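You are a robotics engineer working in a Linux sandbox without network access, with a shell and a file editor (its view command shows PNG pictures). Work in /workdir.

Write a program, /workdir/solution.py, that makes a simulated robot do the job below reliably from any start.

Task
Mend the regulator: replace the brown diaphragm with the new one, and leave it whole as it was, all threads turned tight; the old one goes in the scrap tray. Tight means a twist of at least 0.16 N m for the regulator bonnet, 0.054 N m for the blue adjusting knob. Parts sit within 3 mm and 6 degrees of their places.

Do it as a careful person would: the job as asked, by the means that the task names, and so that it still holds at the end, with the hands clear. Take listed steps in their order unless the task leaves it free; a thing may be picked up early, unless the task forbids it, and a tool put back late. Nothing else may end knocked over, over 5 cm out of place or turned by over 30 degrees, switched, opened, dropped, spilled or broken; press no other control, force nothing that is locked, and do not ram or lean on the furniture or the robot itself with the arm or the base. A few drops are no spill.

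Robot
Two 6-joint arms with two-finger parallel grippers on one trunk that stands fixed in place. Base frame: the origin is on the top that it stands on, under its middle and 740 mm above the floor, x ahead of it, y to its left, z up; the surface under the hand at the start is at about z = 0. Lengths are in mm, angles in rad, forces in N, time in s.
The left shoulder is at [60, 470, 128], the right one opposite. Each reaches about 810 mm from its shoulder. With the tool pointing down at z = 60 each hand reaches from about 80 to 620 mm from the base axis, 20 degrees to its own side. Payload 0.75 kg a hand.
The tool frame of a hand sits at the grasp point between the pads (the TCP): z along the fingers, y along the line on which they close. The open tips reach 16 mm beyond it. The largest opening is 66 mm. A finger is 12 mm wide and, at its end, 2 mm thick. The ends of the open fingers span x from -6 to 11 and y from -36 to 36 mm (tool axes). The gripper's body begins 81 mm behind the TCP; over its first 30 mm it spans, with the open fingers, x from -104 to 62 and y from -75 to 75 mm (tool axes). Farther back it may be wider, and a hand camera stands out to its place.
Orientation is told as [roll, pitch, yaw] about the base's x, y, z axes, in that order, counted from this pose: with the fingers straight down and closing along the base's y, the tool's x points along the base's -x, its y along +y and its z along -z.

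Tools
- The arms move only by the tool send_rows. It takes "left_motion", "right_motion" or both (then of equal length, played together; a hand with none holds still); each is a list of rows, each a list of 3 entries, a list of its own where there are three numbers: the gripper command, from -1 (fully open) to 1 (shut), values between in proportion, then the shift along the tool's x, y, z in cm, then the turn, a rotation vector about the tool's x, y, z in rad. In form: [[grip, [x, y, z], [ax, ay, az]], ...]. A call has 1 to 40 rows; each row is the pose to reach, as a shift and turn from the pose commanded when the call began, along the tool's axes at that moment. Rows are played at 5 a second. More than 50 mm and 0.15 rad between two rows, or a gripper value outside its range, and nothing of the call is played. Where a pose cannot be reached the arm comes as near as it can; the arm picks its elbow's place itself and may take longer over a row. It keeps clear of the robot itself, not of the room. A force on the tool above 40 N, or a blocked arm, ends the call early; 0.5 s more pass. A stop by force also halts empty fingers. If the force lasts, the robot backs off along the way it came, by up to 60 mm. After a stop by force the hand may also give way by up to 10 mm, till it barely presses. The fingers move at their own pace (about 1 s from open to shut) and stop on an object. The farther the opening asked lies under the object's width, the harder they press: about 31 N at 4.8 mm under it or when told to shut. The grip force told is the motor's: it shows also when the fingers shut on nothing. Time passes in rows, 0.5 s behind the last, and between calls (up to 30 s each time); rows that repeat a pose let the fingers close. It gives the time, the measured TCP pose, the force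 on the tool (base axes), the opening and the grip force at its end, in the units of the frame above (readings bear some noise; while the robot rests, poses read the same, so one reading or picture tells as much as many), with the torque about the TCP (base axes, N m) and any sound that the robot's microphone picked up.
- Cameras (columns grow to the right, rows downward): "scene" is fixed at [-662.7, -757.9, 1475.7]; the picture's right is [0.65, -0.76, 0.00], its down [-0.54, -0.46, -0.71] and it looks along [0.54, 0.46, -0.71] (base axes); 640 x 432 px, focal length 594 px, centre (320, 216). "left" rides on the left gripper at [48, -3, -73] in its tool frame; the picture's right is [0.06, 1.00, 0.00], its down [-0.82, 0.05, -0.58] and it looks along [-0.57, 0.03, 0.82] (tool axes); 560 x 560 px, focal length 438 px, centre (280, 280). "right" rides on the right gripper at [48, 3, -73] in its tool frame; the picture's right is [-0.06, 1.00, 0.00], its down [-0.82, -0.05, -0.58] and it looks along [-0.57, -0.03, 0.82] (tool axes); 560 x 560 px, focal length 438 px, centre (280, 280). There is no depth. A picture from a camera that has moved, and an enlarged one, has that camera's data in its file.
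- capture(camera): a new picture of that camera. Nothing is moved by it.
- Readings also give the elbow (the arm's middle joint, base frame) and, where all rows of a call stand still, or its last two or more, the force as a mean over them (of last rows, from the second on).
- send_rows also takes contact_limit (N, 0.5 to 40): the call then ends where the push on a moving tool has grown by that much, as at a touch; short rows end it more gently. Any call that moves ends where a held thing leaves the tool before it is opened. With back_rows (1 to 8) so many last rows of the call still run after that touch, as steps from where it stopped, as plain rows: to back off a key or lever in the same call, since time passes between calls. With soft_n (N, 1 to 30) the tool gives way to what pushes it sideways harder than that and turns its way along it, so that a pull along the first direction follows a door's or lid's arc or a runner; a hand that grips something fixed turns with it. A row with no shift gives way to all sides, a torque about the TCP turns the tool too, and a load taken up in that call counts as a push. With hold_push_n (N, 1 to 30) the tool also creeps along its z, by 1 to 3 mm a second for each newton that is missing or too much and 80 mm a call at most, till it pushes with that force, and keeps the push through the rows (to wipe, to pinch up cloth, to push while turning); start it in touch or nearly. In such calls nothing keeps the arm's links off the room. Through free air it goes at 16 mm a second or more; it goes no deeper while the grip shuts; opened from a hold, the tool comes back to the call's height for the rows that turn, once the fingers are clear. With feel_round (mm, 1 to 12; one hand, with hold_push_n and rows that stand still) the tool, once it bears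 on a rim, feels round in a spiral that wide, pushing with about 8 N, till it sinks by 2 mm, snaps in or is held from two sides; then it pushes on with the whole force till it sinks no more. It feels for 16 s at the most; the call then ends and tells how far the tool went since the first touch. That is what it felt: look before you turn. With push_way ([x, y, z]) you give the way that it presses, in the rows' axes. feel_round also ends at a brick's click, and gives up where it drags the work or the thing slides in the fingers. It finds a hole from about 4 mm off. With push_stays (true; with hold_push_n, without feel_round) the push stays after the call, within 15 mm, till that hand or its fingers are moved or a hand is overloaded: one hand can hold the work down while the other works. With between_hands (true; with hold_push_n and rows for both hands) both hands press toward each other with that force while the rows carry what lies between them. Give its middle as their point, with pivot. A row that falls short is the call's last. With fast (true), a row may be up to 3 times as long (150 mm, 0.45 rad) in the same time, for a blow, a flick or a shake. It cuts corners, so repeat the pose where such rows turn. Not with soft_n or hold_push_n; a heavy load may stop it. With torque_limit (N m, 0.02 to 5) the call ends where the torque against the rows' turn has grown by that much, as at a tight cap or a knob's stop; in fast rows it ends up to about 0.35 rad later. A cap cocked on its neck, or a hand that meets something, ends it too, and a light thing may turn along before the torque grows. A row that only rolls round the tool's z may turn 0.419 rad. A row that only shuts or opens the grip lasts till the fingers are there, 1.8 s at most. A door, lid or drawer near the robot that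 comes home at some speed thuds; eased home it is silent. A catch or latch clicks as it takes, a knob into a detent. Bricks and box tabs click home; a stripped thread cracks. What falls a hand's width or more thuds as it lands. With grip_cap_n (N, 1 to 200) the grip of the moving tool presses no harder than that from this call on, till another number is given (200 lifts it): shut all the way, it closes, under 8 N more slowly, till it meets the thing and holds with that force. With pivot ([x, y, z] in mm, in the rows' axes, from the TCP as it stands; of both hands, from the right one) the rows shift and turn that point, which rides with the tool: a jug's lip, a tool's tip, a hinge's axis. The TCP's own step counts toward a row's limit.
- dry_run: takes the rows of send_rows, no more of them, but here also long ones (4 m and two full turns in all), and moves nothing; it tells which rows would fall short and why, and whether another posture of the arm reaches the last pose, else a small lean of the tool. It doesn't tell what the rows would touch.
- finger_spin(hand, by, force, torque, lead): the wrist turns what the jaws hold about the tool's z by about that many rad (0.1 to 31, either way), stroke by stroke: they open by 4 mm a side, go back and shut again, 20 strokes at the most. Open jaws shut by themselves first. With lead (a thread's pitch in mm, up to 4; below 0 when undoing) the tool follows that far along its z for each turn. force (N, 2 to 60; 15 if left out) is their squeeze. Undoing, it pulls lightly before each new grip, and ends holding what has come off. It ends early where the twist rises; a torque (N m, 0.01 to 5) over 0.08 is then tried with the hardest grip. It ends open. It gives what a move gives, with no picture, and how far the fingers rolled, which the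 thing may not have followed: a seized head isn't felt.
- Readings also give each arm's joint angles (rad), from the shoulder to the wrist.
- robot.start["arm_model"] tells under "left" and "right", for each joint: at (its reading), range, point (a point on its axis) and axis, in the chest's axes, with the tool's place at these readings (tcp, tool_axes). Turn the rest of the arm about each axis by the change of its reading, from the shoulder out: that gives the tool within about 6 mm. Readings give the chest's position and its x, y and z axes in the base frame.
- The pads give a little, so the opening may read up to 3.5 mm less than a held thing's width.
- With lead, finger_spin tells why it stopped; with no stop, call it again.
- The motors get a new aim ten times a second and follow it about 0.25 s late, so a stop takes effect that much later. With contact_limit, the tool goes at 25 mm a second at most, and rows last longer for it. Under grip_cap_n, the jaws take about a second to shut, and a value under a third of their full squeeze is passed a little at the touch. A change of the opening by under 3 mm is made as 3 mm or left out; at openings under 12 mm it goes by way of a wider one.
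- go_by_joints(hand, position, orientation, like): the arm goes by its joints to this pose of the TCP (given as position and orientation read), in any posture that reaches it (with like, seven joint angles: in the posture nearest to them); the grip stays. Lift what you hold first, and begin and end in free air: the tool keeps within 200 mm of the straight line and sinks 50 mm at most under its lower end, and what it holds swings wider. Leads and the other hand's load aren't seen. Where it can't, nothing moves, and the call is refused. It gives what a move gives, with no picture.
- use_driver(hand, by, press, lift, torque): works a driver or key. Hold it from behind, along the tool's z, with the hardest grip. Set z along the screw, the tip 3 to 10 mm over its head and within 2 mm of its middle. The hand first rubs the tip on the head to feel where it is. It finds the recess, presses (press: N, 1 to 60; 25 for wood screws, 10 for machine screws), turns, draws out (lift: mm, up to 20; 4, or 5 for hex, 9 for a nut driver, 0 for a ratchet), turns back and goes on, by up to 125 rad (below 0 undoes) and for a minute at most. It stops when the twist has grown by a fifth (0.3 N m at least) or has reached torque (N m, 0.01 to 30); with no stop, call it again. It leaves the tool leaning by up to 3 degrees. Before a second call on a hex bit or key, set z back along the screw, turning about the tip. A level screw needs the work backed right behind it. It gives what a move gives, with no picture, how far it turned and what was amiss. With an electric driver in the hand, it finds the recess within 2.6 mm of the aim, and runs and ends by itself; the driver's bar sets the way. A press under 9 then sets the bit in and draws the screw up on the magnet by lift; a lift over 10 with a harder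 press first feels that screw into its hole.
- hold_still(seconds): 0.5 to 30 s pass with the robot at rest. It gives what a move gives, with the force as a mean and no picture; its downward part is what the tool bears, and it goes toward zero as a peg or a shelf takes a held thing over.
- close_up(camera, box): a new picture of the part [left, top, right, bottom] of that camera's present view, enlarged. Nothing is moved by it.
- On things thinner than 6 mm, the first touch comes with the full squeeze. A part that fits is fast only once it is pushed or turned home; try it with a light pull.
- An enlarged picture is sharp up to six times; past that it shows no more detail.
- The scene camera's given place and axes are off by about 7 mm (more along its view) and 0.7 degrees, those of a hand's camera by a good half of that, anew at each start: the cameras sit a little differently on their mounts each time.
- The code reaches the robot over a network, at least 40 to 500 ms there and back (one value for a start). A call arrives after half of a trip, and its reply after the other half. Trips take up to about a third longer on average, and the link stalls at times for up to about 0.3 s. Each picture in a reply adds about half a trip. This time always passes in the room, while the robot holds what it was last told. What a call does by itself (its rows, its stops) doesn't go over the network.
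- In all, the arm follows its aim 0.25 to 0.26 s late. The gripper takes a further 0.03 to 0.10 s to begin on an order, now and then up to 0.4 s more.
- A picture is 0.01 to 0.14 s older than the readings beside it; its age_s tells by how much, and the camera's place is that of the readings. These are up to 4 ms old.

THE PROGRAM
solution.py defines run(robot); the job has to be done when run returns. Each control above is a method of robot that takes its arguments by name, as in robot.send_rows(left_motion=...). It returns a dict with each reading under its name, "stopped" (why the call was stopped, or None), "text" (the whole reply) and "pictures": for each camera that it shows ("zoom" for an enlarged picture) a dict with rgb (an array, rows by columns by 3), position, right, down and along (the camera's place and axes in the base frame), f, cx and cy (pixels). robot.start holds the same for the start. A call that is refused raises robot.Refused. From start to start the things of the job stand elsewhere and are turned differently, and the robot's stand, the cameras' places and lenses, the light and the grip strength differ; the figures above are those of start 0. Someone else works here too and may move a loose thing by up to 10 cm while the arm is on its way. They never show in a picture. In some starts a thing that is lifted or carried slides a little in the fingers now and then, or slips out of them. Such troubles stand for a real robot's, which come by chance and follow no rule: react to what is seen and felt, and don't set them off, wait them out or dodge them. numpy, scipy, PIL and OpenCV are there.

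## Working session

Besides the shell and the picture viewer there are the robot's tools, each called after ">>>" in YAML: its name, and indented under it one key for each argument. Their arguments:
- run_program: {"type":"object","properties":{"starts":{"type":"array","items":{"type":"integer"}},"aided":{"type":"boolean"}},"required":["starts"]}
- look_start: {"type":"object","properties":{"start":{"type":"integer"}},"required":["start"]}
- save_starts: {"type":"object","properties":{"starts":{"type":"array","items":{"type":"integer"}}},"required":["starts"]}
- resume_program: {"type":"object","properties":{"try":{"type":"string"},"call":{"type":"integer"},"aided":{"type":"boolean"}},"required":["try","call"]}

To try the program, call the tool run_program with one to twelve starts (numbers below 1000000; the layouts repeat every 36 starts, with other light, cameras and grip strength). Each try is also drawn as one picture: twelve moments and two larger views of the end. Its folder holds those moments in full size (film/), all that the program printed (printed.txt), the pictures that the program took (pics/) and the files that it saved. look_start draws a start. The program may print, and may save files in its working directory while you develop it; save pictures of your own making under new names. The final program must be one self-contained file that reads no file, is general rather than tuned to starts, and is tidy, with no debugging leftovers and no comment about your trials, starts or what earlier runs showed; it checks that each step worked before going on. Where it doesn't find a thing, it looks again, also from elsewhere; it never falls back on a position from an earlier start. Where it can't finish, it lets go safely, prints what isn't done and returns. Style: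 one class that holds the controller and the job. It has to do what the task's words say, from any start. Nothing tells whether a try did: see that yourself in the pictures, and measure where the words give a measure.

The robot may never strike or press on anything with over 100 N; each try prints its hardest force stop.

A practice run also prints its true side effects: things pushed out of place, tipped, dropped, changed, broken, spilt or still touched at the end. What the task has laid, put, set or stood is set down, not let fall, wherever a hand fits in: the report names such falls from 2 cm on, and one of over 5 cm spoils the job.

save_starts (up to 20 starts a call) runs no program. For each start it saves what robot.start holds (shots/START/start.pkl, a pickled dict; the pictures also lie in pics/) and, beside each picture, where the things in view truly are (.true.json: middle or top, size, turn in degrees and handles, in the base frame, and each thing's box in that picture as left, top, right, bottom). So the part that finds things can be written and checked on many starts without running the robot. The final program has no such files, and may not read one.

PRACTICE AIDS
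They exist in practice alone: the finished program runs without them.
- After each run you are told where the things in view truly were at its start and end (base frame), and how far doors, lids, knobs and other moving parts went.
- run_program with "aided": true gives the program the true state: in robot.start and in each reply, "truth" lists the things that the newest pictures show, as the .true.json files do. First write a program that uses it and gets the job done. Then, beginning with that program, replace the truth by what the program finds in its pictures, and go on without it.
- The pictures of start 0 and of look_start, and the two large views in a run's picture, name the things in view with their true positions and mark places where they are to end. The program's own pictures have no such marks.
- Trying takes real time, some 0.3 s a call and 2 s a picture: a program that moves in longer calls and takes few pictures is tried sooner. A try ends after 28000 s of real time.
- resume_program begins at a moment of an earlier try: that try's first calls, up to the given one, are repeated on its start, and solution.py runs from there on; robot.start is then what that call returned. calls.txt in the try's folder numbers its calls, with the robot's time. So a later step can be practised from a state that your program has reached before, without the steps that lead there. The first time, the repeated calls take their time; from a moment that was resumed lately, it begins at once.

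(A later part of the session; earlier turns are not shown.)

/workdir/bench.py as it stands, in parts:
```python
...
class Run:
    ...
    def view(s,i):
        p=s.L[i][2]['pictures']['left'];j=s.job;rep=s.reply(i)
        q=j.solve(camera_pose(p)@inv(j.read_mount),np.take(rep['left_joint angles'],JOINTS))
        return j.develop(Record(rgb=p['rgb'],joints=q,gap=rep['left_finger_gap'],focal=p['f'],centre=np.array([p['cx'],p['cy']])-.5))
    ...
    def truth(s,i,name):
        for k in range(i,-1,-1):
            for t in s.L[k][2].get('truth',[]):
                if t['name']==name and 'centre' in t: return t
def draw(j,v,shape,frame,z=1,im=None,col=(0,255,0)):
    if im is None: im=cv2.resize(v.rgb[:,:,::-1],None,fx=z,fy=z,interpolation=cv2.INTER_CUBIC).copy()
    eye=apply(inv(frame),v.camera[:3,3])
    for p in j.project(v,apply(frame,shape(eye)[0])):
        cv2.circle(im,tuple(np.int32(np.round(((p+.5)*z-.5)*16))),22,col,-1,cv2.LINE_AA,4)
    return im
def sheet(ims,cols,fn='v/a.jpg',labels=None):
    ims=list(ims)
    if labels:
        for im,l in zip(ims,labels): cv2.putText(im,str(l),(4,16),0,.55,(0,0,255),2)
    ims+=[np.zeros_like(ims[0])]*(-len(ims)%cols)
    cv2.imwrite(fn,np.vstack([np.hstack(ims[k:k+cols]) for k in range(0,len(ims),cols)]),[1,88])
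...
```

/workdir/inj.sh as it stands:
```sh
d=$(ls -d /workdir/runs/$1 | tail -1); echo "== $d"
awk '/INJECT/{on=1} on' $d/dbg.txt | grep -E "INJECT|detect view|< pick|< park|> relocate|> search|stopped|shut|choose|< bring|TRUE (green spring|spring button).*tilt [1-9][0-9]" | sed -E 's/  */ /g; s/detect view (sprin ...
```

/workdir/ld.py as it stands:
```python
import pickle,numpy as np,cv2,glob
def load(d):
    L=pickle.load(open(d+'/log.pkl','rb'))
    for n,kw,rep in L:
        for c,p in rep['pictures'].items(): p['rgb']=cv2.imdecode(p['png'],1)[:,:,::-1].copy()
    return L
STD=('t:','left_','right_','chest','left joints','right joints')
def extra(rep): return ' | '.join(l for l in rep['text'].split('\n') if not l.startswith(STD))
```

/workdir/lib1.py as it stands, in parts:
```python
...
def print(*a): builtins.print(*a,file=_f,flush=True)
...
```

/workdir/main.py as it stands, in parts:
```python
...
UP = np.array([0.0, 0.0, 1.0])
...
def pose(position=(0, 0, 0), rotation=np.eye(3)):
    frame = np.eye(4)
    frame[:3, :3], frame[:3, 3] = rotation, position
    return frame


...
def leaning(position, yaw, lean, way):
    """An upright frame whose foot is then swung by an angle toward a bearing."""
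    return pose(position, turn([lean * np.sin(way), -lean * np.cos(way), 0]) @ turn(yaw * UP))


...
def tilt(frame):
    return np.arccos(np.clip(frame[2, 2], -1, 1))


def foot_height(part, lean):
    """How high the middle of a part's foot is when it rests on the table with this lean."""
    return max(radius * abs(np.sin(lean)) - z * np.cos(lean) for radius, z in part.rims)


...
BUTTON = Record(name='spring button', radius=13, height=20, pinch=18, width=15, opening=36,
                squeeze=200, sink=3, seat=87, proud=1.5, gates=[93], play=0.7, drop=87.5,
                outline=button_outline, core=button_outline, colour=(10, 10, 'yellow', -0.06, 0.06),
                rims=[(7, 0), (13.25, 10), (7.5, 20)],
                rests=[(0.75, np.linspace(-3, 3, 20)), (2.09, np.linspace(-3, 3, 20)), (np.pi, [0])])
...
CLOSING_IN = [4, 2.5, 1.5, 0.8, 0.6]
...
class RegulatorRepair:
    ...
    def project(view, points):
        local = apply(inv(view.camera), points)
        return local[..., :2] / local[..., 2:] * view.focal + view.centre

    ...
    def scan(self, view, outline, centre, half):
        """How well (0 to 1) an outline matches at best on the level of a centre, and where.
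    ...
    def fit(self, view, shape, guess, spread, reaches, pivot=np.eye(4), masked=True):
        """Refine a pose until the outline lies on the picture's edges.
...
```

>>> run_program:
  starts: [13,10,4,1,7,20]
  aided: true

```text
start 13: the program ran to its end; ended at 455 s after 246 calls; force stops 0; side effects: none; picture: runs/046_start13/film.png
truly, at the start (base frame, mm): new diaphragm middle [195.0, 81.0, 9.0], turned 139.0 degrees; regulator bonnet middle [300.0, 120.0, 84.0], turned -90.0 degrees; blue adjusting knob middle [300.0, 120.0, 129.0], turned -90.0 degrees; scrap tray top [222.0, -150.0, 4.0], turned -78.0 degrees; scrap tray middle [222.0, -150.0, 15.0], turned -78.0 degrees; leaflet middle [574.0, 34.0, 133.0], turned -100.0 degrees; blue hose plug middle [418.0, -355.0, 9.0], turned -90.0 degrees
truly, at the end (base frame, mm): new diaphragm middle [195.0, 81.0, 9.0], turned 139.0 degrees; green spring middle [305.0, 368.0, 16.0], turned -92.0 degrees; spring button middle [355.0, 299.0, 10.0], turned -103.0 degrees; regulator bonnet middle [226.0, 259.0, 32.0], turned -99.0 degrees; blue adjusting knob middle [226.0, 259.0, 80.0], turned -104.0 degrees; brown diaphragm middle [300.0, 120.0, 66.0], turned -90.0 degrees; scrap tray top [222.0, -150.0, 4.0], turned -78.0 degrees; red hose middle [325.0, -487.0, 5.0]; red hose plug middle [418.0, -415.0, 9.0], turned -90.0 degrees; red hose plug middle [418.0, -560.0, 9.0], turned -90.0 degrees; blue hose plug middle [418.0, -355.0, 9.0], turned -90.0 degrees; work gloves middle [568.0, 526.0, 13.0], turned -170.0 degrees; scrap tray middle [222.0, -150.0, 15.0], turned -78.0 degrees
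parked
calls 247 t 454.4 cpu 21

start 10: the program ran to its end; ended at 656 s after 255 calls; force stops 0; side effects: none; picture: runs/046_start10/film.png
truly, at the start (base frame, mm): new diaphragm middle [148.0, 179.0, 9.0], turned 34.0 degrees; regulator bonnet middle [250.0, 170.0, 84.0], turned -90.0 degrees; blue adjusting knob middle [250.0, 170.0, 129.0], turned -90.0 degrees; scrap tray top [298.0, -147.0, 4.0], turned -107.0 degrees; leaflet middle [439.0, 195.0, 133.0], turned -99.0 degrees; red hose middle [275.0, -437.0, 5.0]; red hose plug middle [368.0, -510.0, 9.0], turned -90.0 degrees; red hose plug middle [368.0, -365.0, 9.0], turned -90.0 degrees; blue hose plug middle [368.0, -305.0, 9.0], turned -90.0 degrees; work gloves middle [518.0, 576.0, 13.0], turned -170.0 degrees; hose chart middle [630.0, -600.0, 148.0], turned -90.0 degrees
truly, at the end (base frame, mm): new diaphragm middle [148.0, 179.0, 9.0], turned 34.0 degrees; green spring middle [250.0, 170.0, 77.0], turned -90.0 degrees; regulator bonnet middle [229.0, 329.0, 32.0], turned -53.0 degrees; blue adjusting knob middle [229.0, 329.0, 80.0], turned -56.0 degrees; brown diaphragm middle [250.0, 170.0, 66.0], turned -90.0 degrees; scrap tray top [298.0, -147.0, 4.0], turned -107.0 degrees; red hose middle [275.0, -437.0, 5.0]; scrap tray middle [298.0, -147.0, 15.0], turned -107.0 degrees; red hose plug middle [368.0, -510.0, 9.0], turned -90.0 degrees; leaflet middle [439.0, 195.0, 133.0], turned -99.0 degrees; red hose plug middle [368.0, -365.0, 9.0], turned -90.0 degrees; blue hose plug middle [368.0, -305.0, 9.0], turned -90.0 degrees; hose chart middle [630.0, -600.0, 148.0], turned -90.0 degrees
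FAILED the spring button was not found
calls 256 t 656.0 cpu 106

start 4: the program ran to its end; ended at 638 s after 259 calls; force stops 0; side effects: none; picture: runs/046_start4/film.png
truly, at the start (base frame, mm): new diaphragm middle [342.0, -29.0, 9.0], turned 39.0 degrees; regulator bonnet middle [300.0, 120.0, 84.0], turned -90.0 degrees; blue adjusting knob middle [300.0, 120.0, 129.0], turned -90.0 degrees; scrap tray top [218.0, -81.0, 4.0], turned -68.0 degrees; scrap tray middle [218.0, -81.0, 15.0], turned -68.0 degrees; leaflet middle [629.0, 160.0, 133.0], turned -90.0 degrees; work gloves middle [568.0, 526.0, 13.0], turned -170.0 degrees; blue hose plug middle [418.0, -355.0, 9.0], turned -90.0 degrees
truly, at the end (base frame, mm): new diaphragm middle [342.0, -29.0, 9.0], turned 39.0 degrees; green spring middle [300.0, 120.0, 77.0], turned -90.0 degrees; spring button middle [331.0, 286.0, 12.0], turned 1.0 degrees; regulator bonnet middle [175.0, 215.0, 32.0], turned -5.0 degrees; blue adjusting knob middle [175.0, 215.0, 80.0], turned -5.0 degrees; brown diaphragm middle [300.0, 120.0, 66.0], turned -90.0 degrees; scrap tray top [218.0, -81.0, 4.0], turned -68.0 degrees; red hose middle [325.0, -487.0, 5.0]; red hose plug middle [418.0, -415.0, 9.0], turned -90.0 degrees; red hose plug middle [418.0, -560.0, 9.0], turned -90.0 degrees; blue hose plug middle [418.0, -355.0, 9.0], turned -90.0 degrees
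FAILED the spring button was not found
calls 260 t 638.2 cpu 104

start 1: the program ran to its end; ended at 754 s after 394 calls; force stops 0; side effects: none; picture: runs/046_start1/film.png
truly, at the start (base frame, mm): new diaphragm middle [147.0, 52.0, 9.0], turned -131.0 degrees; regulator bonnet middle [250.0, 70.0, 84.0], turned -90.0 degrees; blue adjusting knob middle [250.0, 70.0, 129.0], turned -90.0 degrees; scrap tray top [314.0, -83.0, 4.0], turned -82.0 degrees; scrap tray middle [314.0, -83.0, 15.0], turned -82.0 degrees; leaflet middle [513.0, 117.0, 133.0], turned -95.0 degrees; work gloves middle [518.0, 476.0, 13.0], turned -170.0 degrees
truly, at the end (base frame, mm): new diaphragm middle [147.0, 52.0, 9.0], turned -131.0 degrees; green spring middle [277.0, 320.0, 16.0], turned -170.0 degrees; spring button middle [298.0, 239.0, 10.0], turned 44.0 degrees; regulator bonnet middle [161.0, 241.0, 32.0], turned 61.0 degrees; blue adjusting knob middle [161.0, 241.0, 80.0], turned 59.0 degrees; brown diaphragm middle [250.0, 70.0, 66.0], turned -90.0 degrees; scrap tray top [314.0, -83.0, 4.0], turned -82.0 degrees; red hose middle [275.0, -537.0, 5.0]; red hose plug middle [368.0, -465.0, 9.0], turned -90.0 degrees; blue hose plug middle [368.0, -405.0, 9.0], turned -90.0 degrees; red hose plug middle [368.0, -610.0, 9.0], turned -90.0 degrees; leaflet middle [513.0, 117.0, 133.0], turned -95.0 degrees; work gloves middle [518.0, 476.0, 13.0], turned -170.0 degrees
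parked
calls 395 t 754.2 cpu 56

start 7: the program ran to its end; ended at 657 s after 372 calls; force stops 0; side effects: none; picture: runs/046_start7/film.png
truly, at the start (base frame, mm): new diaphragm middle [183.0, 131.0, 9.0], turned 118.0 degrees; regulator bonnet middle [250.0, 220.0, 84.0], turned -90.0 degrees; blue adjusting knob middle [250.0, 220.0, 129.0], turned -90.0 degrees; scrap tray top [171.0, -69.0, 4.0], turned -93.0 degrees; leaflet middle [454.0, 286.0, 133.0], turned -87.0 degrees; red hose plug middle [368.0, -460.0, 9.0], turned -90.0 degrees; red hose middle [275.0, -387.0, 5.0]; red hose plug middle [368.0, -315.0, 9.0], turned -90.0 degrees; blue hose plug middle [368.0, -255.0, 9.0], turned -90.0 degrees; work gloves middle [518.0, 626.0, 13.0], turned -170.0 degrees; hose chart middle [630.0, -550.0, 148.0], turned -90.0 degrees
truly, at the end (base frame, mm): new diaphragm middle [183.0, 131.0, 9.0], turned 118.0 degrees; green spring middle [144.0, 286.0, 16.0], turned -159.0 degrees; spring button middle [306.0, 15.0, 10.0], turned 102.0 degrees; regulator bonnet middle [243.0, 382.0, 32.0], turned -73.0 degrees; blue adjusting knob middle [243.0, 382.0, 80.0], turned -75.0 degrees; brown diaphragm middle [250.0, 220.0, 66.0], turned -90.0 degrees; scrap tray top [171.0, -69.0, 4.0], turned -93.0 degrees; red hose plug middle [368.0, -460.0, 9.0], turned -90.0 degrees; red hose middle [275.0, -387.0, 5.0]; leaflet middle [454.0, 286.0, 133.0], turned -87.0 degrees; red hose plug middle [368.0, -315.0, 9.0], turned -90.0 degrees; blue hose plug middle [368.0, -255.0, 9.0], turned -90.0 degrees; hose chart middle [630.0, -550.0, 148.0], turned -90.0 degrees; scrap tray middle [171.0, -69.0, 15.0], turned -93.0 degrees
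parked
calls 373 t 657.3 cpu 53

start 20: the program ran to its end; ended at 623 s after 293 calls; force stops 0; side effects: none; picture: runs/046_start20/film.png
truly, at the start (base frame, mm): new diaphragm middle [155.0, -24.0, 9.0], turned -69.0 degrees; regulator bonnet middle [300.0, 120.0, 84.0], turned -90.0 degrees; blue adjusting knob middle [300.0, 120.0, 129.0], turned -90.0 degrees; scrap tray top [272.0, -88.0, 4.0], turned -115.0 degrees; scrap tray middle [272.0, -88.0, 15.0], turned -115.0 degrees; leaflet middle [574.0, 19.0, 133.0], turned -93.0 degrees
truly, at the end (base frame, mm): new diaphragm middle [217.0, 250.0, 9.0], turned 8.0 degrees; green spring middle [180.0, 169.0, 16.0], turned 155.0 degrees; spring button middle [235.0, 331.0, 10.0], turned 139.0 degrees; regulator bonnet middle [376.0, 300.0, 32.0], turned -5.0 degrees; blue adjusting knob middle [376.0, 300.0, 80.0], turned -6.0 degrees; brown diaphragm middle [299.0, 121.0, 66.0], turned -90.0 degrees; scrap tray top [272.0, -88.0, 4.0], turned -115.0 degrees; red hose middle [325.0, -487.0, 5.0]; red hose plug middle [418.0, -415.0, 9.0], turned -90.0 degrees; red hose plug middle [418.0, -560.0, 9.0], turned -90.0 degrees; blue hose plug middle [418.0, -355.0, 9.0], turned -90.0 degrees; scrap tray middle [272.0, -88.0, 15.0], turned -115.0 degrees; leaflet middle [574.0, 19.0, 133.0], turned -93.0 degrees
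parked
calls 294 t 622.9 cpu 26
```

```bash
cd /workdir && for s in 13 10 4 1 7 20; do sh inj.sh 046_start$s 50; done
```

```text
== /workdir/runs/046_start13
 157 INJECT spring button 35; 158 < park -> False ; 160 choose -> <[358 299 62. ] t-0 y-30> ; 163 det 40 -> <[356 309. -0] t0 y0> ; 163 < pick -> False ; 165 choose -> <[356 309. 27] t-0 y-11> ; 167 det 40 -> <[356 309. -0] t0 y0> ; 170 det 40 -> <[357. 308 -0] t0 y0> ; 171 shut 200 -> None gap 13 force 33; 173 < pick -> True ; 175 choose -> <[360 299 28] t-0 y-12> ; 189 det 40 -> <[358 300 -0] t0 y-13> ; 189 < park -> True ; 189 < bring -> None ; 191 choose -> <[304 122 88] t-0 y0> ; 194 det 40 -> <[304 122 61] t0 y0> ; 198 det 40 -> <[305. 122 61] t0 y0> ; 199 shut 18 -> None gap 25 force 16; 201 < pick -> True ; 203 choose -> <[310 369 26] t-0 y-22> ; 211 INJECT spring 58; 212 < park -> False ; 214 choose -> <[308 367 84] t-0 y-22> ; 217 det 40 -> <[302 362 -0] t0 y-0> ; 217 < pick -> False ; 219 choose -> <[302 362 26] t-0 y-41> ; 221 det 40 -> <[302 361 -0] t0 y-0> ; 225 det 40 -> <[302 361 -0] t1 y0> ; 227 det 40 -> <[302 361 -0] t1 y0> ; 228 shut 18 -> None gap 24 force 16; 230 < pick -> True ; 232 choose -> <[309 369 28. ] t-1 y-22> ; 244 det 40 -> <[308 369 -0] t0 y-22> ; 244 < park -> True ; 244 < bring -> None ;
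== /workdir/runs/046_start10
 148 INJECT spring button 35; 149 < park -> False ; 151 choose -> <[270 458 63] t-0 y-3> ; 154 det 40 -> <[273 492 2. ] t4 y-0> ; 154 < pick -> False ; 156 choose -> <[272 492 29] t-0 y6> ; 159 det 40 -> <[273 492 20. ] t-0 y12> ; 159 < pick -> False ; 161 choose -> <[270 498 21] t-40 y-63> ; 167 det 40 -> <[273 492 20] t-0 y12> ; 172 det 40 -> <[273 493. 20] t-0 y12> ; 173 T [273, 490, 10] tilt 180; 173 shut 200 -> None gap 25 force 21; 175 T [274, 491, 22] tilt 180; 175 < pick -> True ; 177 T [275, 491, 22] tilt 180; 177 choose -> <[268. 457 23] t-20 y49> ; 178 T [274, 491, 35] tilt 180; 190 det 40 -> <[275 451 16] t119 y69> ; 190 < park -> False ; 192 choose -> <[269 448 24] t-0 y27> ; 196 det 40 -> <[275. 451 15] t117 y70> ; 199 det 40 -> <[274 451 16] t119 y69> ; 200 T [267, 445, 11] tilt 120; 200 shut 200 -> None gap 25 force 21; 202 T [267, 445, 23] tilt 120; 202 < pick -> True ; 204 T [268, 445, 24] tilt 120; 204 choose -> <[263 460 24] t-0 y-2> ; 205 T [266, 446, 49] tilt 120; 216 det 40 -> None ; 216 < park -> False ; 218 choose -> <[258 460 24. ] t-8 y-3> ; 221 det 40 -> None ; 222 > relocate spring button; 225 det 130 -> None ; 225 > search spring button; 228 det 220 -> None ; 231 det 220 -> None ; 234 det 220 -> <[363 353 16] t121 y-38> ; 236 det 40 -> None ; 239 det 220 -> None ; 242 det 220 -> None ; 244 det 220 -> None ; 247 det 220 -> None ; 249 det 220 -> None ; 252 det 220 -> None ; 254 det 220 -> None ;
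== /workdir/runs/046_start4
 159 INJECT spring button 35; 160 < park -> False ; 162 choose -> <[341 278 64] t-0 y-34> ; 165 det 40 -> None ; 166 > relocate spring button; 169 det 130 -> <[299 311 1] t7 y0> ; 169 < pick -> False ; 171 choose -> <[298 313 29] t-0 y-33> ; 173 det 40 -> <[301 313 2] t6 y0> ; 176 det 40 -> <[301 313 2] t5 y0> ; 177 T [303, 321, 10] tilt 180; 177 shut 200 -> None gap 24 force 33; 179 < pick -> False ; 181 choose -> <[300 314 30] t-0 y19> ; 183 det 40 -> <[300 315 21] t-0 y-66> ; 183 < pick -> False ; 185 choose -> <[298 321 22] t-40 y-67> ; 191 det 40 -> <[302. 315 21] t-0 y-66> ; 196 det 40 -> <[301 315 21] t-0 y-65> ; 197 T [302, 320, 10] tilt 180; 197 shut 200 -> None gap 25 force 33; 199 T [302, 320, 19] tilt 180; 199 < pick -> True ; 201 T [303, 320, 21] tilt 180; 201 choose -> <[340 279 23] t-19 y-17> ; 202 T [302, 321, 32] tilt 180; 218 det 40 -> <[335 274 16] t119 y-102> ; 218 < park -> False ; 220 choose -> <[325 282 22] t-36 y141> ; 225 det 40 -> None ; 226 > relocate spring button; 231 det 130 -> None ; 231 > search spring button; 233 det 220 -> None ; 235 det 220 -> None ; 238 det 220 -> None ; 241 det 220 -> None ; 244 det 220 -> None ; 247 det 220 -> None ; 251 det 220 -> None ; 253 det 220 -> None ; 255 det 220 -> None ; 258 det 220 -> None ;
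== /workdir/runs/046_start1
 164 INJECT spring button 35; 165 < park -> False ; 167 choose -> <[300 239 64] t-0 y-44> ; 170 det 40 -> None ; 171 > relocate spring button; 174 det 130 -> <[305 281 -0. ] t6 y0> ; 174 < pick -> False ; 176 choose -> <[304 283. 27] t-0 y-37> ; 178 det 40 -> <[304 282 19] t-1 y-75> ; 178 < pick -> False ; 180 choose -> <[302 288 21] t-40 y-72> ; 186 det 40 -> <[304 282 20] t-0 y-75> ; 189 det 40 -> <[304 282 20] t-0 y-75> ; 190 T [305, 282, 10] tilt 180; 190 shut 200 -> None gap 25 force 28; 192 T [304, 282, 22] tilt 180; 192 < pick -> True ; 194 T [305, 281, 23] tilt 180; 194 choose -> <[299 239. 21] t-19 y76> ; 195 T [304, 282, 35] tilt 180; 211 det 40 -> <[311 236 16] t119 y127> ; 211 < park -> False ; 213 choose -> <[304 227 23] t-28 y55> ; 218 det 40 -> <[310 236 15] t119 y127> ; 221 det 40 -> <[310 236 16. ] t119 y127> ; 222 T [306, 227, 11] tilt 120; 222 shut 200 -> None gap 25 force 27; 224 T [306, 227, 23] tilt 119; 224 < pick -> True ; 226 T [306, 226, 25] tilt 119; 226 choose -> <[297 251 22] t-28 y-77> ; 227 T [306, 227, 48] tilt 120; 244 det 40 -> <[310 243 16] t119 y-124> ; 244 < park -> False ; 246 choose -> <[303 253 22] t-36 y124> ; 252 det 40 -> <[310 244 16] t119 y-123> ; 256 det 40 -> <[310. 244. 16] t119 y-122> ; 257 T [305, 250, 11] tilt 120; 257 shut 200 -> None gap 25 force 27; 259 T [305, 249, 22] tilt 119; 259 < pick -> True ; 260 T [305, 249, 23] tilt 119; 261 choose -> <[298 242 18. ] t-40 y-61> ; 262 T [304, 251, 73] tilt 119; 280 det 40 -> <[303. 237. 4] t43 y-61> ; 280 < park -> False ; 282 choose -> <[306 232 22] t-4 y-52> ; 288 det 40 -> <[302 236 3] t43 y-61> ; 293 det 40 -> <[302 237 4] t43 y-61> ; 294 shut 200 -> None gap 24 force 28;
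== /workdir/runs/046_start7
 153 INJECT spring button 35; 154 < park -> False ; 156 choose -> <[322 -20 66] t-0 y-79> ; 159 det 40 -> None ; 160 > relocate spring button; 163 det 130 -> <[276 -26 18] t-3 y-124> ; 163 < pick -> False ; 165 choose -> <[276 -20 20] t-36 y-84> ; 169 det 40 -> <[280 -29 19] t-0 y-133> ; 178 det 40 -> <[280 -29 19] t-0 y-133> ; 179 T [285, -27, 10] tilt 180; 179 shut 200 -> None gap 24 force 33; 181 T [285, -26, 18] tilt 179; 181 < pick -> True ; 183 T [286, -27, 21] tilt 180; 183 choose -> <[249 518 24. ] t-22 y83> ; 184 T [286, -24, 118] tilt 179; 198 det 40 -> <[254 508 17] t118 y164> ; 198 < park -> False ; 200 choose -> <[253 501 26. ] t-4 y82> ; 205 det 40 -> <[253 508 15] t117 y164> ; 208 det 40 -> <[253 508 17] t119 y164> ; 209 T [256, 500, 11] tilt 119; 209 shut 200 -> None gap 24 force 33; 211 T [256, 498, 23] tilt 119; 211 < pick -> True ; 213 T [258, 498, 24] tilt 119; 213 choose -> <[316. -12 22] t-4 y-62> ; 214 T [257, 498, 115] tilt 119; 227 det 40 -> <[323 -16 13] t117 y-61> ; 227 < park -> False ; 229 choose -> <[316 -4 20. ] t-40 y-62> ; 232 det 40 -> <[325 -16 15] t119 y-61> ; 237 det 40 -> <[324 -16 15] t119 y-61> ; 238 T [323, -7, 12] tilt 120; 238 shut 200 -> None gap 24 force 32; 240 T [323, -6, 21] tilt 119; 240 < pick -> True ; 241 T [324, -6, 21] tilt 119; 242 choose -> <[250 521 18. ] t-36 y81> ; 243 T [323, -4, 147] tilt 119; 259 det 40 -> <[256 507 5] t43 y1> ; 259 < park -> False ; 261 choose -> <[255 501 23] t-4 y86> ; 265 det 40 -> <[255 507 5] t42 y4> ; 269 det 40 -> <[255 507 5] t43 y5> ; 270 T [259, 501, 12] tilt 43; 270 shut 200 -> None gap 24 force 32; 272 T [258, 500, 23] tilt 43; 272 < pick -> True ;
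== /workdir/runs/046_start20
 194 INJECT spring button 35; 195 < park -> False ; 197 choose -> <[172 162 63] t-0 y-87> ; 200 det 40 -> <[202 169 -0] t9 y0> ; 200 < pick -> False ; 202 choose -> <[201 172. 27. ] t-0 y-116> ; 204 det 40 -> <[199 170 3] t10 y-0> ; 208 det 40 -> <[199 170 3. ] t4 y-0> ; 212 det 40 -> <[198 169 2. ] t11 y-1> ; 215 T [210, 183, 10] tilt 180; 215 shut 200 -> None gap 14 force 29; 217 T [211, 182, 23] tilt 180; 217 < pick -> True ; 218 T [211, 181, 24] tilt 180; 219 choose -> <[231 316 28. ] t-3 y-76> ; 220 T [211, 183, 39] tilt 180; 234 det 40 -> <[230 320 2] t6 y0> ; 234 < park -> True ; 234 < bring -> None ; 236 choose -> <[289 110 87] t-0 y44> ; 240 det 40 -> <[289 110 61] t0 y0> ; 243 det 40 -> <[289 110 61] t0 y0> ; 244 shut 18 -> None gap 24 force 16; 246 < pick -> True ; 248 choose -> <[169 160 26] t-0 y-70> ; 256 INJECT spring 58; 257 < park -> False ; 259 choose -> <[170 158 87] t-0 y-70> ; 262 det 40 -> <[170 172 -0] t0 y0> ; 262 < pick -> False ; 264 choose -> <[170 173. 26] t-0 y-70> ; 266 det 40 -> <[170 172 0] t1 y0> ; 269 det 40 -> <[170 172 0] t0 y-0> ; 271 det 40 -> <[170 172 0. ] t0 y0> ; 272 shut 18 -> None gap 24 force 16; 274 < pick -> True ; 276 choose -> <[170 158 27] t-0 y-70> ; 291 det 40 -> <[170 159 0] t1 y-70> ; 291 < park -> True ; 291 < bring -> None ;
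```

```bash
cd /workdir && cat t34.py; cat t36.py; sed -n 1,80p bench.py; cat dbg.sh
```

```text
from bench import *
import sys
ims=[];lab=[]
for spec in sys.argv[1:]:
    n,ii=spec.split(':');r=Run(n)
    for i in map(int,ii.split(',')):
        v=r.view(i);ims.append(v.rgb[:,:,::-1].copy());lab.append('%s %d'%(n[-2:],i))
sheet(ims,3,labels=lab)
# collect views with a loose button / spring in sight
from bench import *
import pickle
out=[]
for d in sorted(glob.glob('runs/04[1-9]*'))+['runs/040_start72','runs/040_start80']:
    r=Run(d[5:]);j=r.job;remap(r)
    bon=next(t for n,k,rep in r.L for t in rep.get('truth',[]) if t['name']=='regulator bonnet' and 'centre' in t)
    off=j.regulator[:3,3]-[*bon['centre'][:2],0]
    for i,(n,k,rep) in enumerate(r.L):
        if n!='capture': continue
        for name in ('spring button','green spring'):
            t=next((t for t in rep.get('truth',[]) if t['name']==name and 'centre' in t),None)
            if t is None or t['centre'][2]>20 or r.reply(i)['left_finger_gap']<30: continue
            v=r.view(i);c=np.array(t['centre'])+off;p=j.project(v,c);dist=norm(v.camera[:3,3]-c)
            if not((p>15)&(p<545)).all() or dist>560: continue
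            m=int(14*438/dist);x,y=np.int32(p)
            if v.free[max(0,y-m):y+m,max(0,x-m):x+m].mean()<0.85: continue
            out.append((d[5:],i,name,c,t['tilt'],dist))
pickle.dump(out,open('loose.pkl','wb'))
import collections
print(collections.Counter((o[2],o[4]>10,int(o[5]//150)) for o in out))
# offline access to recorded views, with each run's calibration taken from its dbg.txt
import re,glob,numpy as np,cv2,functools
from ld import load
import main as M
from main import *
np.set_printoptions(suppress=True,precision=2,linewidth=200)
num=lambda s:np.array([float(x) for x in re.findall(r'-?\d+\.?\d*(?:e-?\d+)?',s)])
def frame_of(s):
    v=num(s);return upright(v[:3],np.radians(v[4]))
class Run:
    def __init__(s,p):
        s.dir=sorted(glob.glob('runs/%s'%p))[-1];s.L=load(s.dir);s.lines=open(s.dir+'/dbg.txt').read().split('\n');s.name=p
        class R: start=s.L[0][2]
        j=s.job=RegulatorRepair(R)
        l=next(l for l in s.lines if '< calibrate' in l)
        m=re.search(r'offsets (\[.*?\]) mount (\[.*?\]) reg (<.*?>) gain (\[.*?\])',l)
        j.offsets=np.radians(num(m[1]));d=num(m[2])
        j.mount=pose(j.read_mount[:3,3]+d[:3],turn(d[3:]/57)@j.read_mount[:3,:3])
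        j.regulator=frame_of(m[3]);j.gain=np.float32(num(m[4]))
    def reply(s,i): return next(s.L[k][2] for k in range(i,-1,-1) if 'left_joint angles' in s.L[k][2])
    def view(s,i):
        p=s.L[i][2]['pictures']['left'];j=s.job;rep=s.reply(i)
        q=j.solve(camera_pose(p)@inv(j.read_mount),np.take(rep['left_joint angles'],JOINTS))
        return j.develop(Record(rgb=p['rgb'],joints=q,gap=rep['left_finger_gap'],focal=p['f'],centre=np.array([p['cx'],p['cy']])-.5))
    def find(s,pat):
        return [(int(l.split()[0]),l) for l in s.lines if re.search(pat,l) and l.split()[0].isdigit()]
    def truth(s,i,name):
        for k in range(i,-1,-1):
            for t in s.L[k][2].get('truth',[]):
                if t['name']==name and 'centre' in t: return t
def draw(j,v,shape,frame,z=1,im=None,col=(0,255,0)):
    if im is None: im=cv2.resize(v.rgb[:,:,::-1],None,fx=z,fy=z,interpolation=cv2.INTER_CUBIC).copy()
    eye=apply(inv(frame),v.camera[:3,3])
    for p in j.project(v,apply(frame,shape(eye)[0])):
        cv2.circle(im,tuple(np.int32(np.round(((p+.5)*z-.5)*16))),22,col,-1,cv2.LINE_AA,4)
    return im
def sheet(ims,cols,fn='v/a.jpg',labels=None):
    ims=list(ims)
    if labels:
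        for im,l in zip(ims,labels): cv2.putText(im,str(l),(4,16),0,.55,(0,0,255),2)
    ims+=[np.zeros_like(ims[0])]*(-len(ims)%cols)
    cv2.imwrite(fn,np.vstack([np.hstack(ims[k:k+cols]) for k in range(0,len(ims),cols)]),[1,88])
def remap(r):
    j=r.job;end=r.find('> search')[0][0];first=r.find('> calibrate')[0][0]
    for i,(n,k,_) in enumerate(r.L):
        if n=='capture' and first<i<=end: j.chart(r.view(i))
    j.find_leaflet()
# usage: dbg.sh run from to [fit]
d=$(ls -d /workdir/runs/$1* | tail -1); awk -v a=${2:-0} -v b=${3:-99999} '$1>=a && $1<=b' $d/dbg.txt | (if [ -z "$4" ]; then grep -v '  fit '; else cat; fi) | sed 's/  */ /g' | cut -c1-200
```

```bash
cd /workdir && python3 t34.py 046_start10:216,221,225 046_start4:218,225,231 046_start20:200,204,208,212,234 046_start1:178
```

```text
(no output)
```

View /workdir/v/a.jpg

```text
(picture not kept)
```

```bash
cd /workdir && sh dbg.sh 046_start10 216 216 fit | cut -c1-110 | head -30; sh dbg.sh 046_start4 225 225 fit | cut -c1-110 | head -24;  sh dbg.sh 046_start20 204 212 fit | cut -c1-110 | head -50
```

```text
 216 fit <lambd fit(<[267.6 460.5 15.7] t121.8 y-3> 24 0.19)
 216 detect view spring button <[266.8 459.7 15.9] t118.4 y-3> 40 -> None 
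 216 < release -> None 
 216 < set_down -> None 
 216 < park -> False 
 216 > pick spring button t=486.3
 225 fit <lambd fit(<[334.4 273.1 12.3] t114.4 y-110> 35 0.27)
 225 fit <lambd fit(<[327.2 277. 4.9] t42.6 y3> 33 0.30)
 225 fit <lambd fit(<[334.3 276.3 17.9] t119.0 y-73> 51 0.40)
 225 fit <lambd fit(<[315.3 277.2 16.6] t120.1 y-73> 28 0.23)
 225 fit <lambd fit(<[324.3 270.6 5.4] t44.1 y5> 25 0.22)
 225 fit <lambd fit(<[317.6 280.4 16.8] t124.1 y-102> 33 0.26)
 225 fit <lambd fit(<[325.3 283.4 1.2] t43.2 y-7> 24 0.21)
 225 fit <lambd fit(<[326.8 281.1 3.7] t40.9 y-6> 20 0.18)
 225 detect view spring button <[335.3 274.2 16.6] t119.2 y-102> 40 -> None 
 204 fit <lambd fit(<[199.4 170.2 3. ] t10.3 y-1> 80 0.70)
 204 fit <lambd fit(<[200. 171.7 20.3] t-1.3 y-129> 80 0.71)
 204 fit <lambd fit(<[199.4 170.3 3.1] t10.1 y-0> 82 0.71)
 204 fit <lambd fit(<[191.6 159.9 1.8] t42.8 y-6> 41 0.35)
 204 fit <lambd fit(<[198.6 167.2 7.4] t46.9 y-5> 44 0.37)
 204 fit <lambd fit(<[199.8 166.9 6.8] t45.8 y-1> 53 0.45)
 204 fit <lambd fit(<[201.3 172.5 17.6] t119.7 y89> 40 0.33)
 204 fit <lambd fit(<[199.7 172.1 14.5] t121.1 y124> 36 0.31)
 204 fit <lambd fit(<[189.8 164.2 1. ] t40.8 y-8> 30 0.25)
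 204 fit <lambd fit(<[204.3 177.6 5.6] t42.8 y-8> 34 0.27)
 204 fit <lambd fit(<[199.5 173.6 17. ] t117.1 y148> 33 0.28)
 204 fit <lambd fit(<[190.3 167.2 3.3] t43.0 y-5> 31 0.27)
 204 fit <lambd fit(<[202.1 172.5 18.9] t122.3 y47> 39 0.32)
 204 fit <lambd fit(<[198.7 174.7 19.4] t120.0 y-154> 39 0.32)
 204 detect view spring button <[202.7 169.5 -0.7] t9.2 y0> 40 -> <[199.4 170.3 3.1] t10.1 y-0> 
 205 settle -> True n=1 at <[201.1 173.3 56.2] t-0.5 y-116> err [-0.7 -0. 0.7] F[0.4, -2.2, -5.9]
 206 move -> True n=1 at <[201.1 172.7 33. ] t-0.1 y-116> err [-0.6 0.6 -0.2] F[0.0, -0.3, 3.9]
 207 settle -> True n=1 at <[201. 173.4 31.6] t-0.3 y-116> err [-0.5 -0.1 -0.8] F[-1.3, 2.2, 3.1]
 208 fit <lambd fit(<[198.7 169.2 2.2] t12.2 y-1> 70 0.61)
 208 fit <lambd fit(<[199.8 171.5 20.2] t-0.8 y-130> 85 0.75)
 208 fit <lambd fit(<[199.6 170.6 3. ] t4.1 y-0> 75 0.64)
 208 fit <lambd fit(<[202.8 179.7 17.3] t121.5 y150> 52 0.46)
 208 fit <lambd fit(<[198.1 166.6 7.8] t50.4 y-6> 52 0.44)
 208 fit <lambd fit(<[205.5 178.1 14.4] t116.3 y122> 44 0.38)
 208 fit <lambd fit(<[199.6 166.1 6. ] t43.7 y0> 42 0.36)
 208 fit <lambd fit(<[200.6 179.6 16.6] t121.1 y176> 46 0.41)
 208 fit <lambd fit(<[196.5 166.8 5.2] t48.8 y-10> 45 0.38)
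 208 fit <lambd fit(<[190.6 164.8 2.9] t41.8 y-9> 31 0.27)
 208 fit <lambd fit(<[201.8 172.1 17.9] t121.9 y84> 29 0.25)
 208 fit <lambd fit(<[192.4 174.1 4.9] t39.1 y5> 31 0.28)
 208 fit <lambd fit(<[190.5 166.8 3.1] t40.3 y-5> 27 0.24)
 208 fit <lambd fit(<[190.3 170.5 4.5] t40.4 y1> 27 0.25)
 208 detect view spring button <[199.4 170.3 3.1] t10.1 y-0> 40 -> <[199.6 170.6 3. ] t4.1 y-0> 
 211 settle -> True n=3 at <[200.6 171.6 30.8] t-0.3 y-116> err [-0.8 0.2 0.2] F[0.6, -1.8, -0.9]
 212 fit <lambd fit(<[198.8 169.4 2. ] t11.8 y-1> 70 0.61)
 212 fit <lambd fit(<[199.9 171.7 20.3] t-0.9 y-130> 81 0.72)
 212 fit <lambd fit(<[198.7 169.3 1.6] t11.7 y-1> 67 0.58)
 212 fit <lambd fit(<[204.3 177.6 15.7] t124.1 y121> 51 0.46)
 212 fit <lambd fit(<[199.8 166.4 6.2] t43.2 y0> 45 0.39)
 212 fit <lambd fit(<[198.2 166.6 6.8] t48.2 y-6> 48 0.41)
 212 fit <lambd fit(<[202.8 180. 17.4] t121.5 y151> 51 0.46)
 212 fit <lambd fit(<[194.8 168.4 8.2] t36.4 y-6> 31 0.26)
 212 fit <lambd fit(<[200.8 179.9 16.6] t120.5 y176> 45 0.40)
 212 fit <lambd fit(<[193.7 163.3 1.9] t34.0 y-5> 36 0.33)
 212 fit <lambd fit(<[202.7 173. 18.7] t118.7 y87> 39 0.33)
 212 fit <lambd fit(<[202.4 172. 18.7] t125.4 y44> 38 0.32)
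 212 fit <lambd fit(<[190.9 167.2 4. ] t41.9 y-5> 33 0.30)
 212 fit <lambd fit(<[189.7 173.8 4. ] t42.1 y6> 36 0.33)
 212 detect view spring button <[199.6 170.6 3. ] t4.1 y-0> 40 -> <[198.8 169.4 2. ] t11.8 y-1> 
```

```bash
cd /workdir && cat > t40.py <<'EOF'
from bench import *
import sys
ims=[];lab=[]
for spec in sys.argv[1:]:
    n,ii=spec.split(':');r=Run(n);j=r.job
    bon=next(t for _,k,rep in r.L for t in rep.get('truth',[]) if t['name']=='regulator bonnet' and 'centre' in t)
    off=j.regulator[:3,3]-[*bon['centre'][:2],0]
    for i in map(int,ii.split(',')):
        v=r.view(i);t=r.truth(i,'spring button');c=np.array(t['centre'])+off
        res=[]
        for way in np.arange(-np.pi,np.pi,0.1):
            R=leaning([0,0,0],0,2.09,way)[:3,:3]
            foot=c-R@(10*UP);foot[2]=foot_height(BUTTON,2.09)
            sc,pl=j.scan(v,partial(turned,button_outline,R),foot,15)
            f=j.fit(v,button_outline,pose(pl,R),[4,4,2.5,.08,.08,.001],CLOSING_IN,pose(10*UP))
            res.append((way,sc,f.share,f.pose))
        b=max(res,key=lambda x:x[2]);print(n,i,t['centre'],t['tilt'],'best way %.1f scan %.2f share %.2f'%b[:3],b[3][:3,3],np.degrees(tilt(b[3])))
        k=[x[0] for x in res].index(b[0]);print('  scan',np.round([res[(k+d)%len(res)][1] for d in range(-4,5)],2),'share',np.round([res[(k+d)%len(res)][2] for d in range(-4,5)],2),'max scan',max(x[1] for x in res).round(2))
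        z=norm(v.camera[:3,3]-c)/35
        im=draw(j,v,button_outline,b[3],z);x,y=np.int32(j.project(v,c)*z)
        im=cv2.copyMakeBorder(im,250,250,250,250,0);ims.append(im[y:y+500,x:x+500].copy());lab.append('%s %d'%(n[-2:],i))
sheet(ims,3,labels=lab)
EOF
python3 t40.py 046_start10:216,221,225 046_start4:218,225,231
```

```text
046_start10 216 [256.0, 451.0, 12.0] 120 best way -0.5 scan 0.25 share 0.76 [263.78 448.98  16.27] 119.5293043114283
  scan [0.19 0.15 0.18 0.16 0.25 0.56 0.36 0.2  0.19] share [0.24 0.23 0.18 0.22 0.76 0.76 0.73 0.32 0.27] max scan 0.56
046_start10 221 [256.0, 451.0, 12.0] 120 best way -0.4 scan 0.49 share 0.84 [264.06 449.21  16.6 ] 119.30305918404808
  scan [0.16 0.14 0.18 0.23 0.49 0.31 0.17 0.13 0.1 ] share [0.25 0.23 0.38 0.53 0.84 0.45 0.12 0.45 0.16] max scan 0.49
046_start10 225 [256.0, 451.0, 12.0] 120 best way -0.5 scan 0.20 share 0.65 [263.48 448.9   15.27] 120.1431560972646
  scan [0.2  0.17 0.15 0.19 0.2  0.29 0.28 0.22 0.16] share [0.34 0.35 0.35 0.34 0.65 0.6  0.45 0.46 0.43] max scan 0.45
046_start4 218 [331.0, 286.0, 12.0] 120 best way -0.7 scan 0.50 share 0.74 [335.29 274.2   16.58] 119.24416980612857
  scan [0.3  0.25 0.28 0.35 0.5  0.64 0.36 0.29 0.27] share [0.32 0.29 0.74 0.7  0.74 0.72 0.71 0.72 0.69] max scan 0.64
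046_start4 225 [331.0, 286.0, 12.0] 120 best way -0.7 scan 0.39 share 0.79 [336.25 278.41  16.67] 119.88062378670719
  scan [0.21 0.2  0.2  0.2  0.39 0.6  0.31 0.29 0.24] share [0.23 0.2  0.29 0.76 0.79 0.77 0.77 0.4  0.31] max scan 0.6
046_start4 231 [331.0, 286.0, 12.0] 120 best way -0.6 scan 0.39 share 0.60 [334.14 273.43  14.96] 119.34745305864783
  scan [0.2  0.21 0.21 0.31 0.39 0.29 0.25 0.25 0.25] share [0.28 0.4  0.45 0.6  0.6  0.48 0.29 0.24 0.26] max scan 0.46
```

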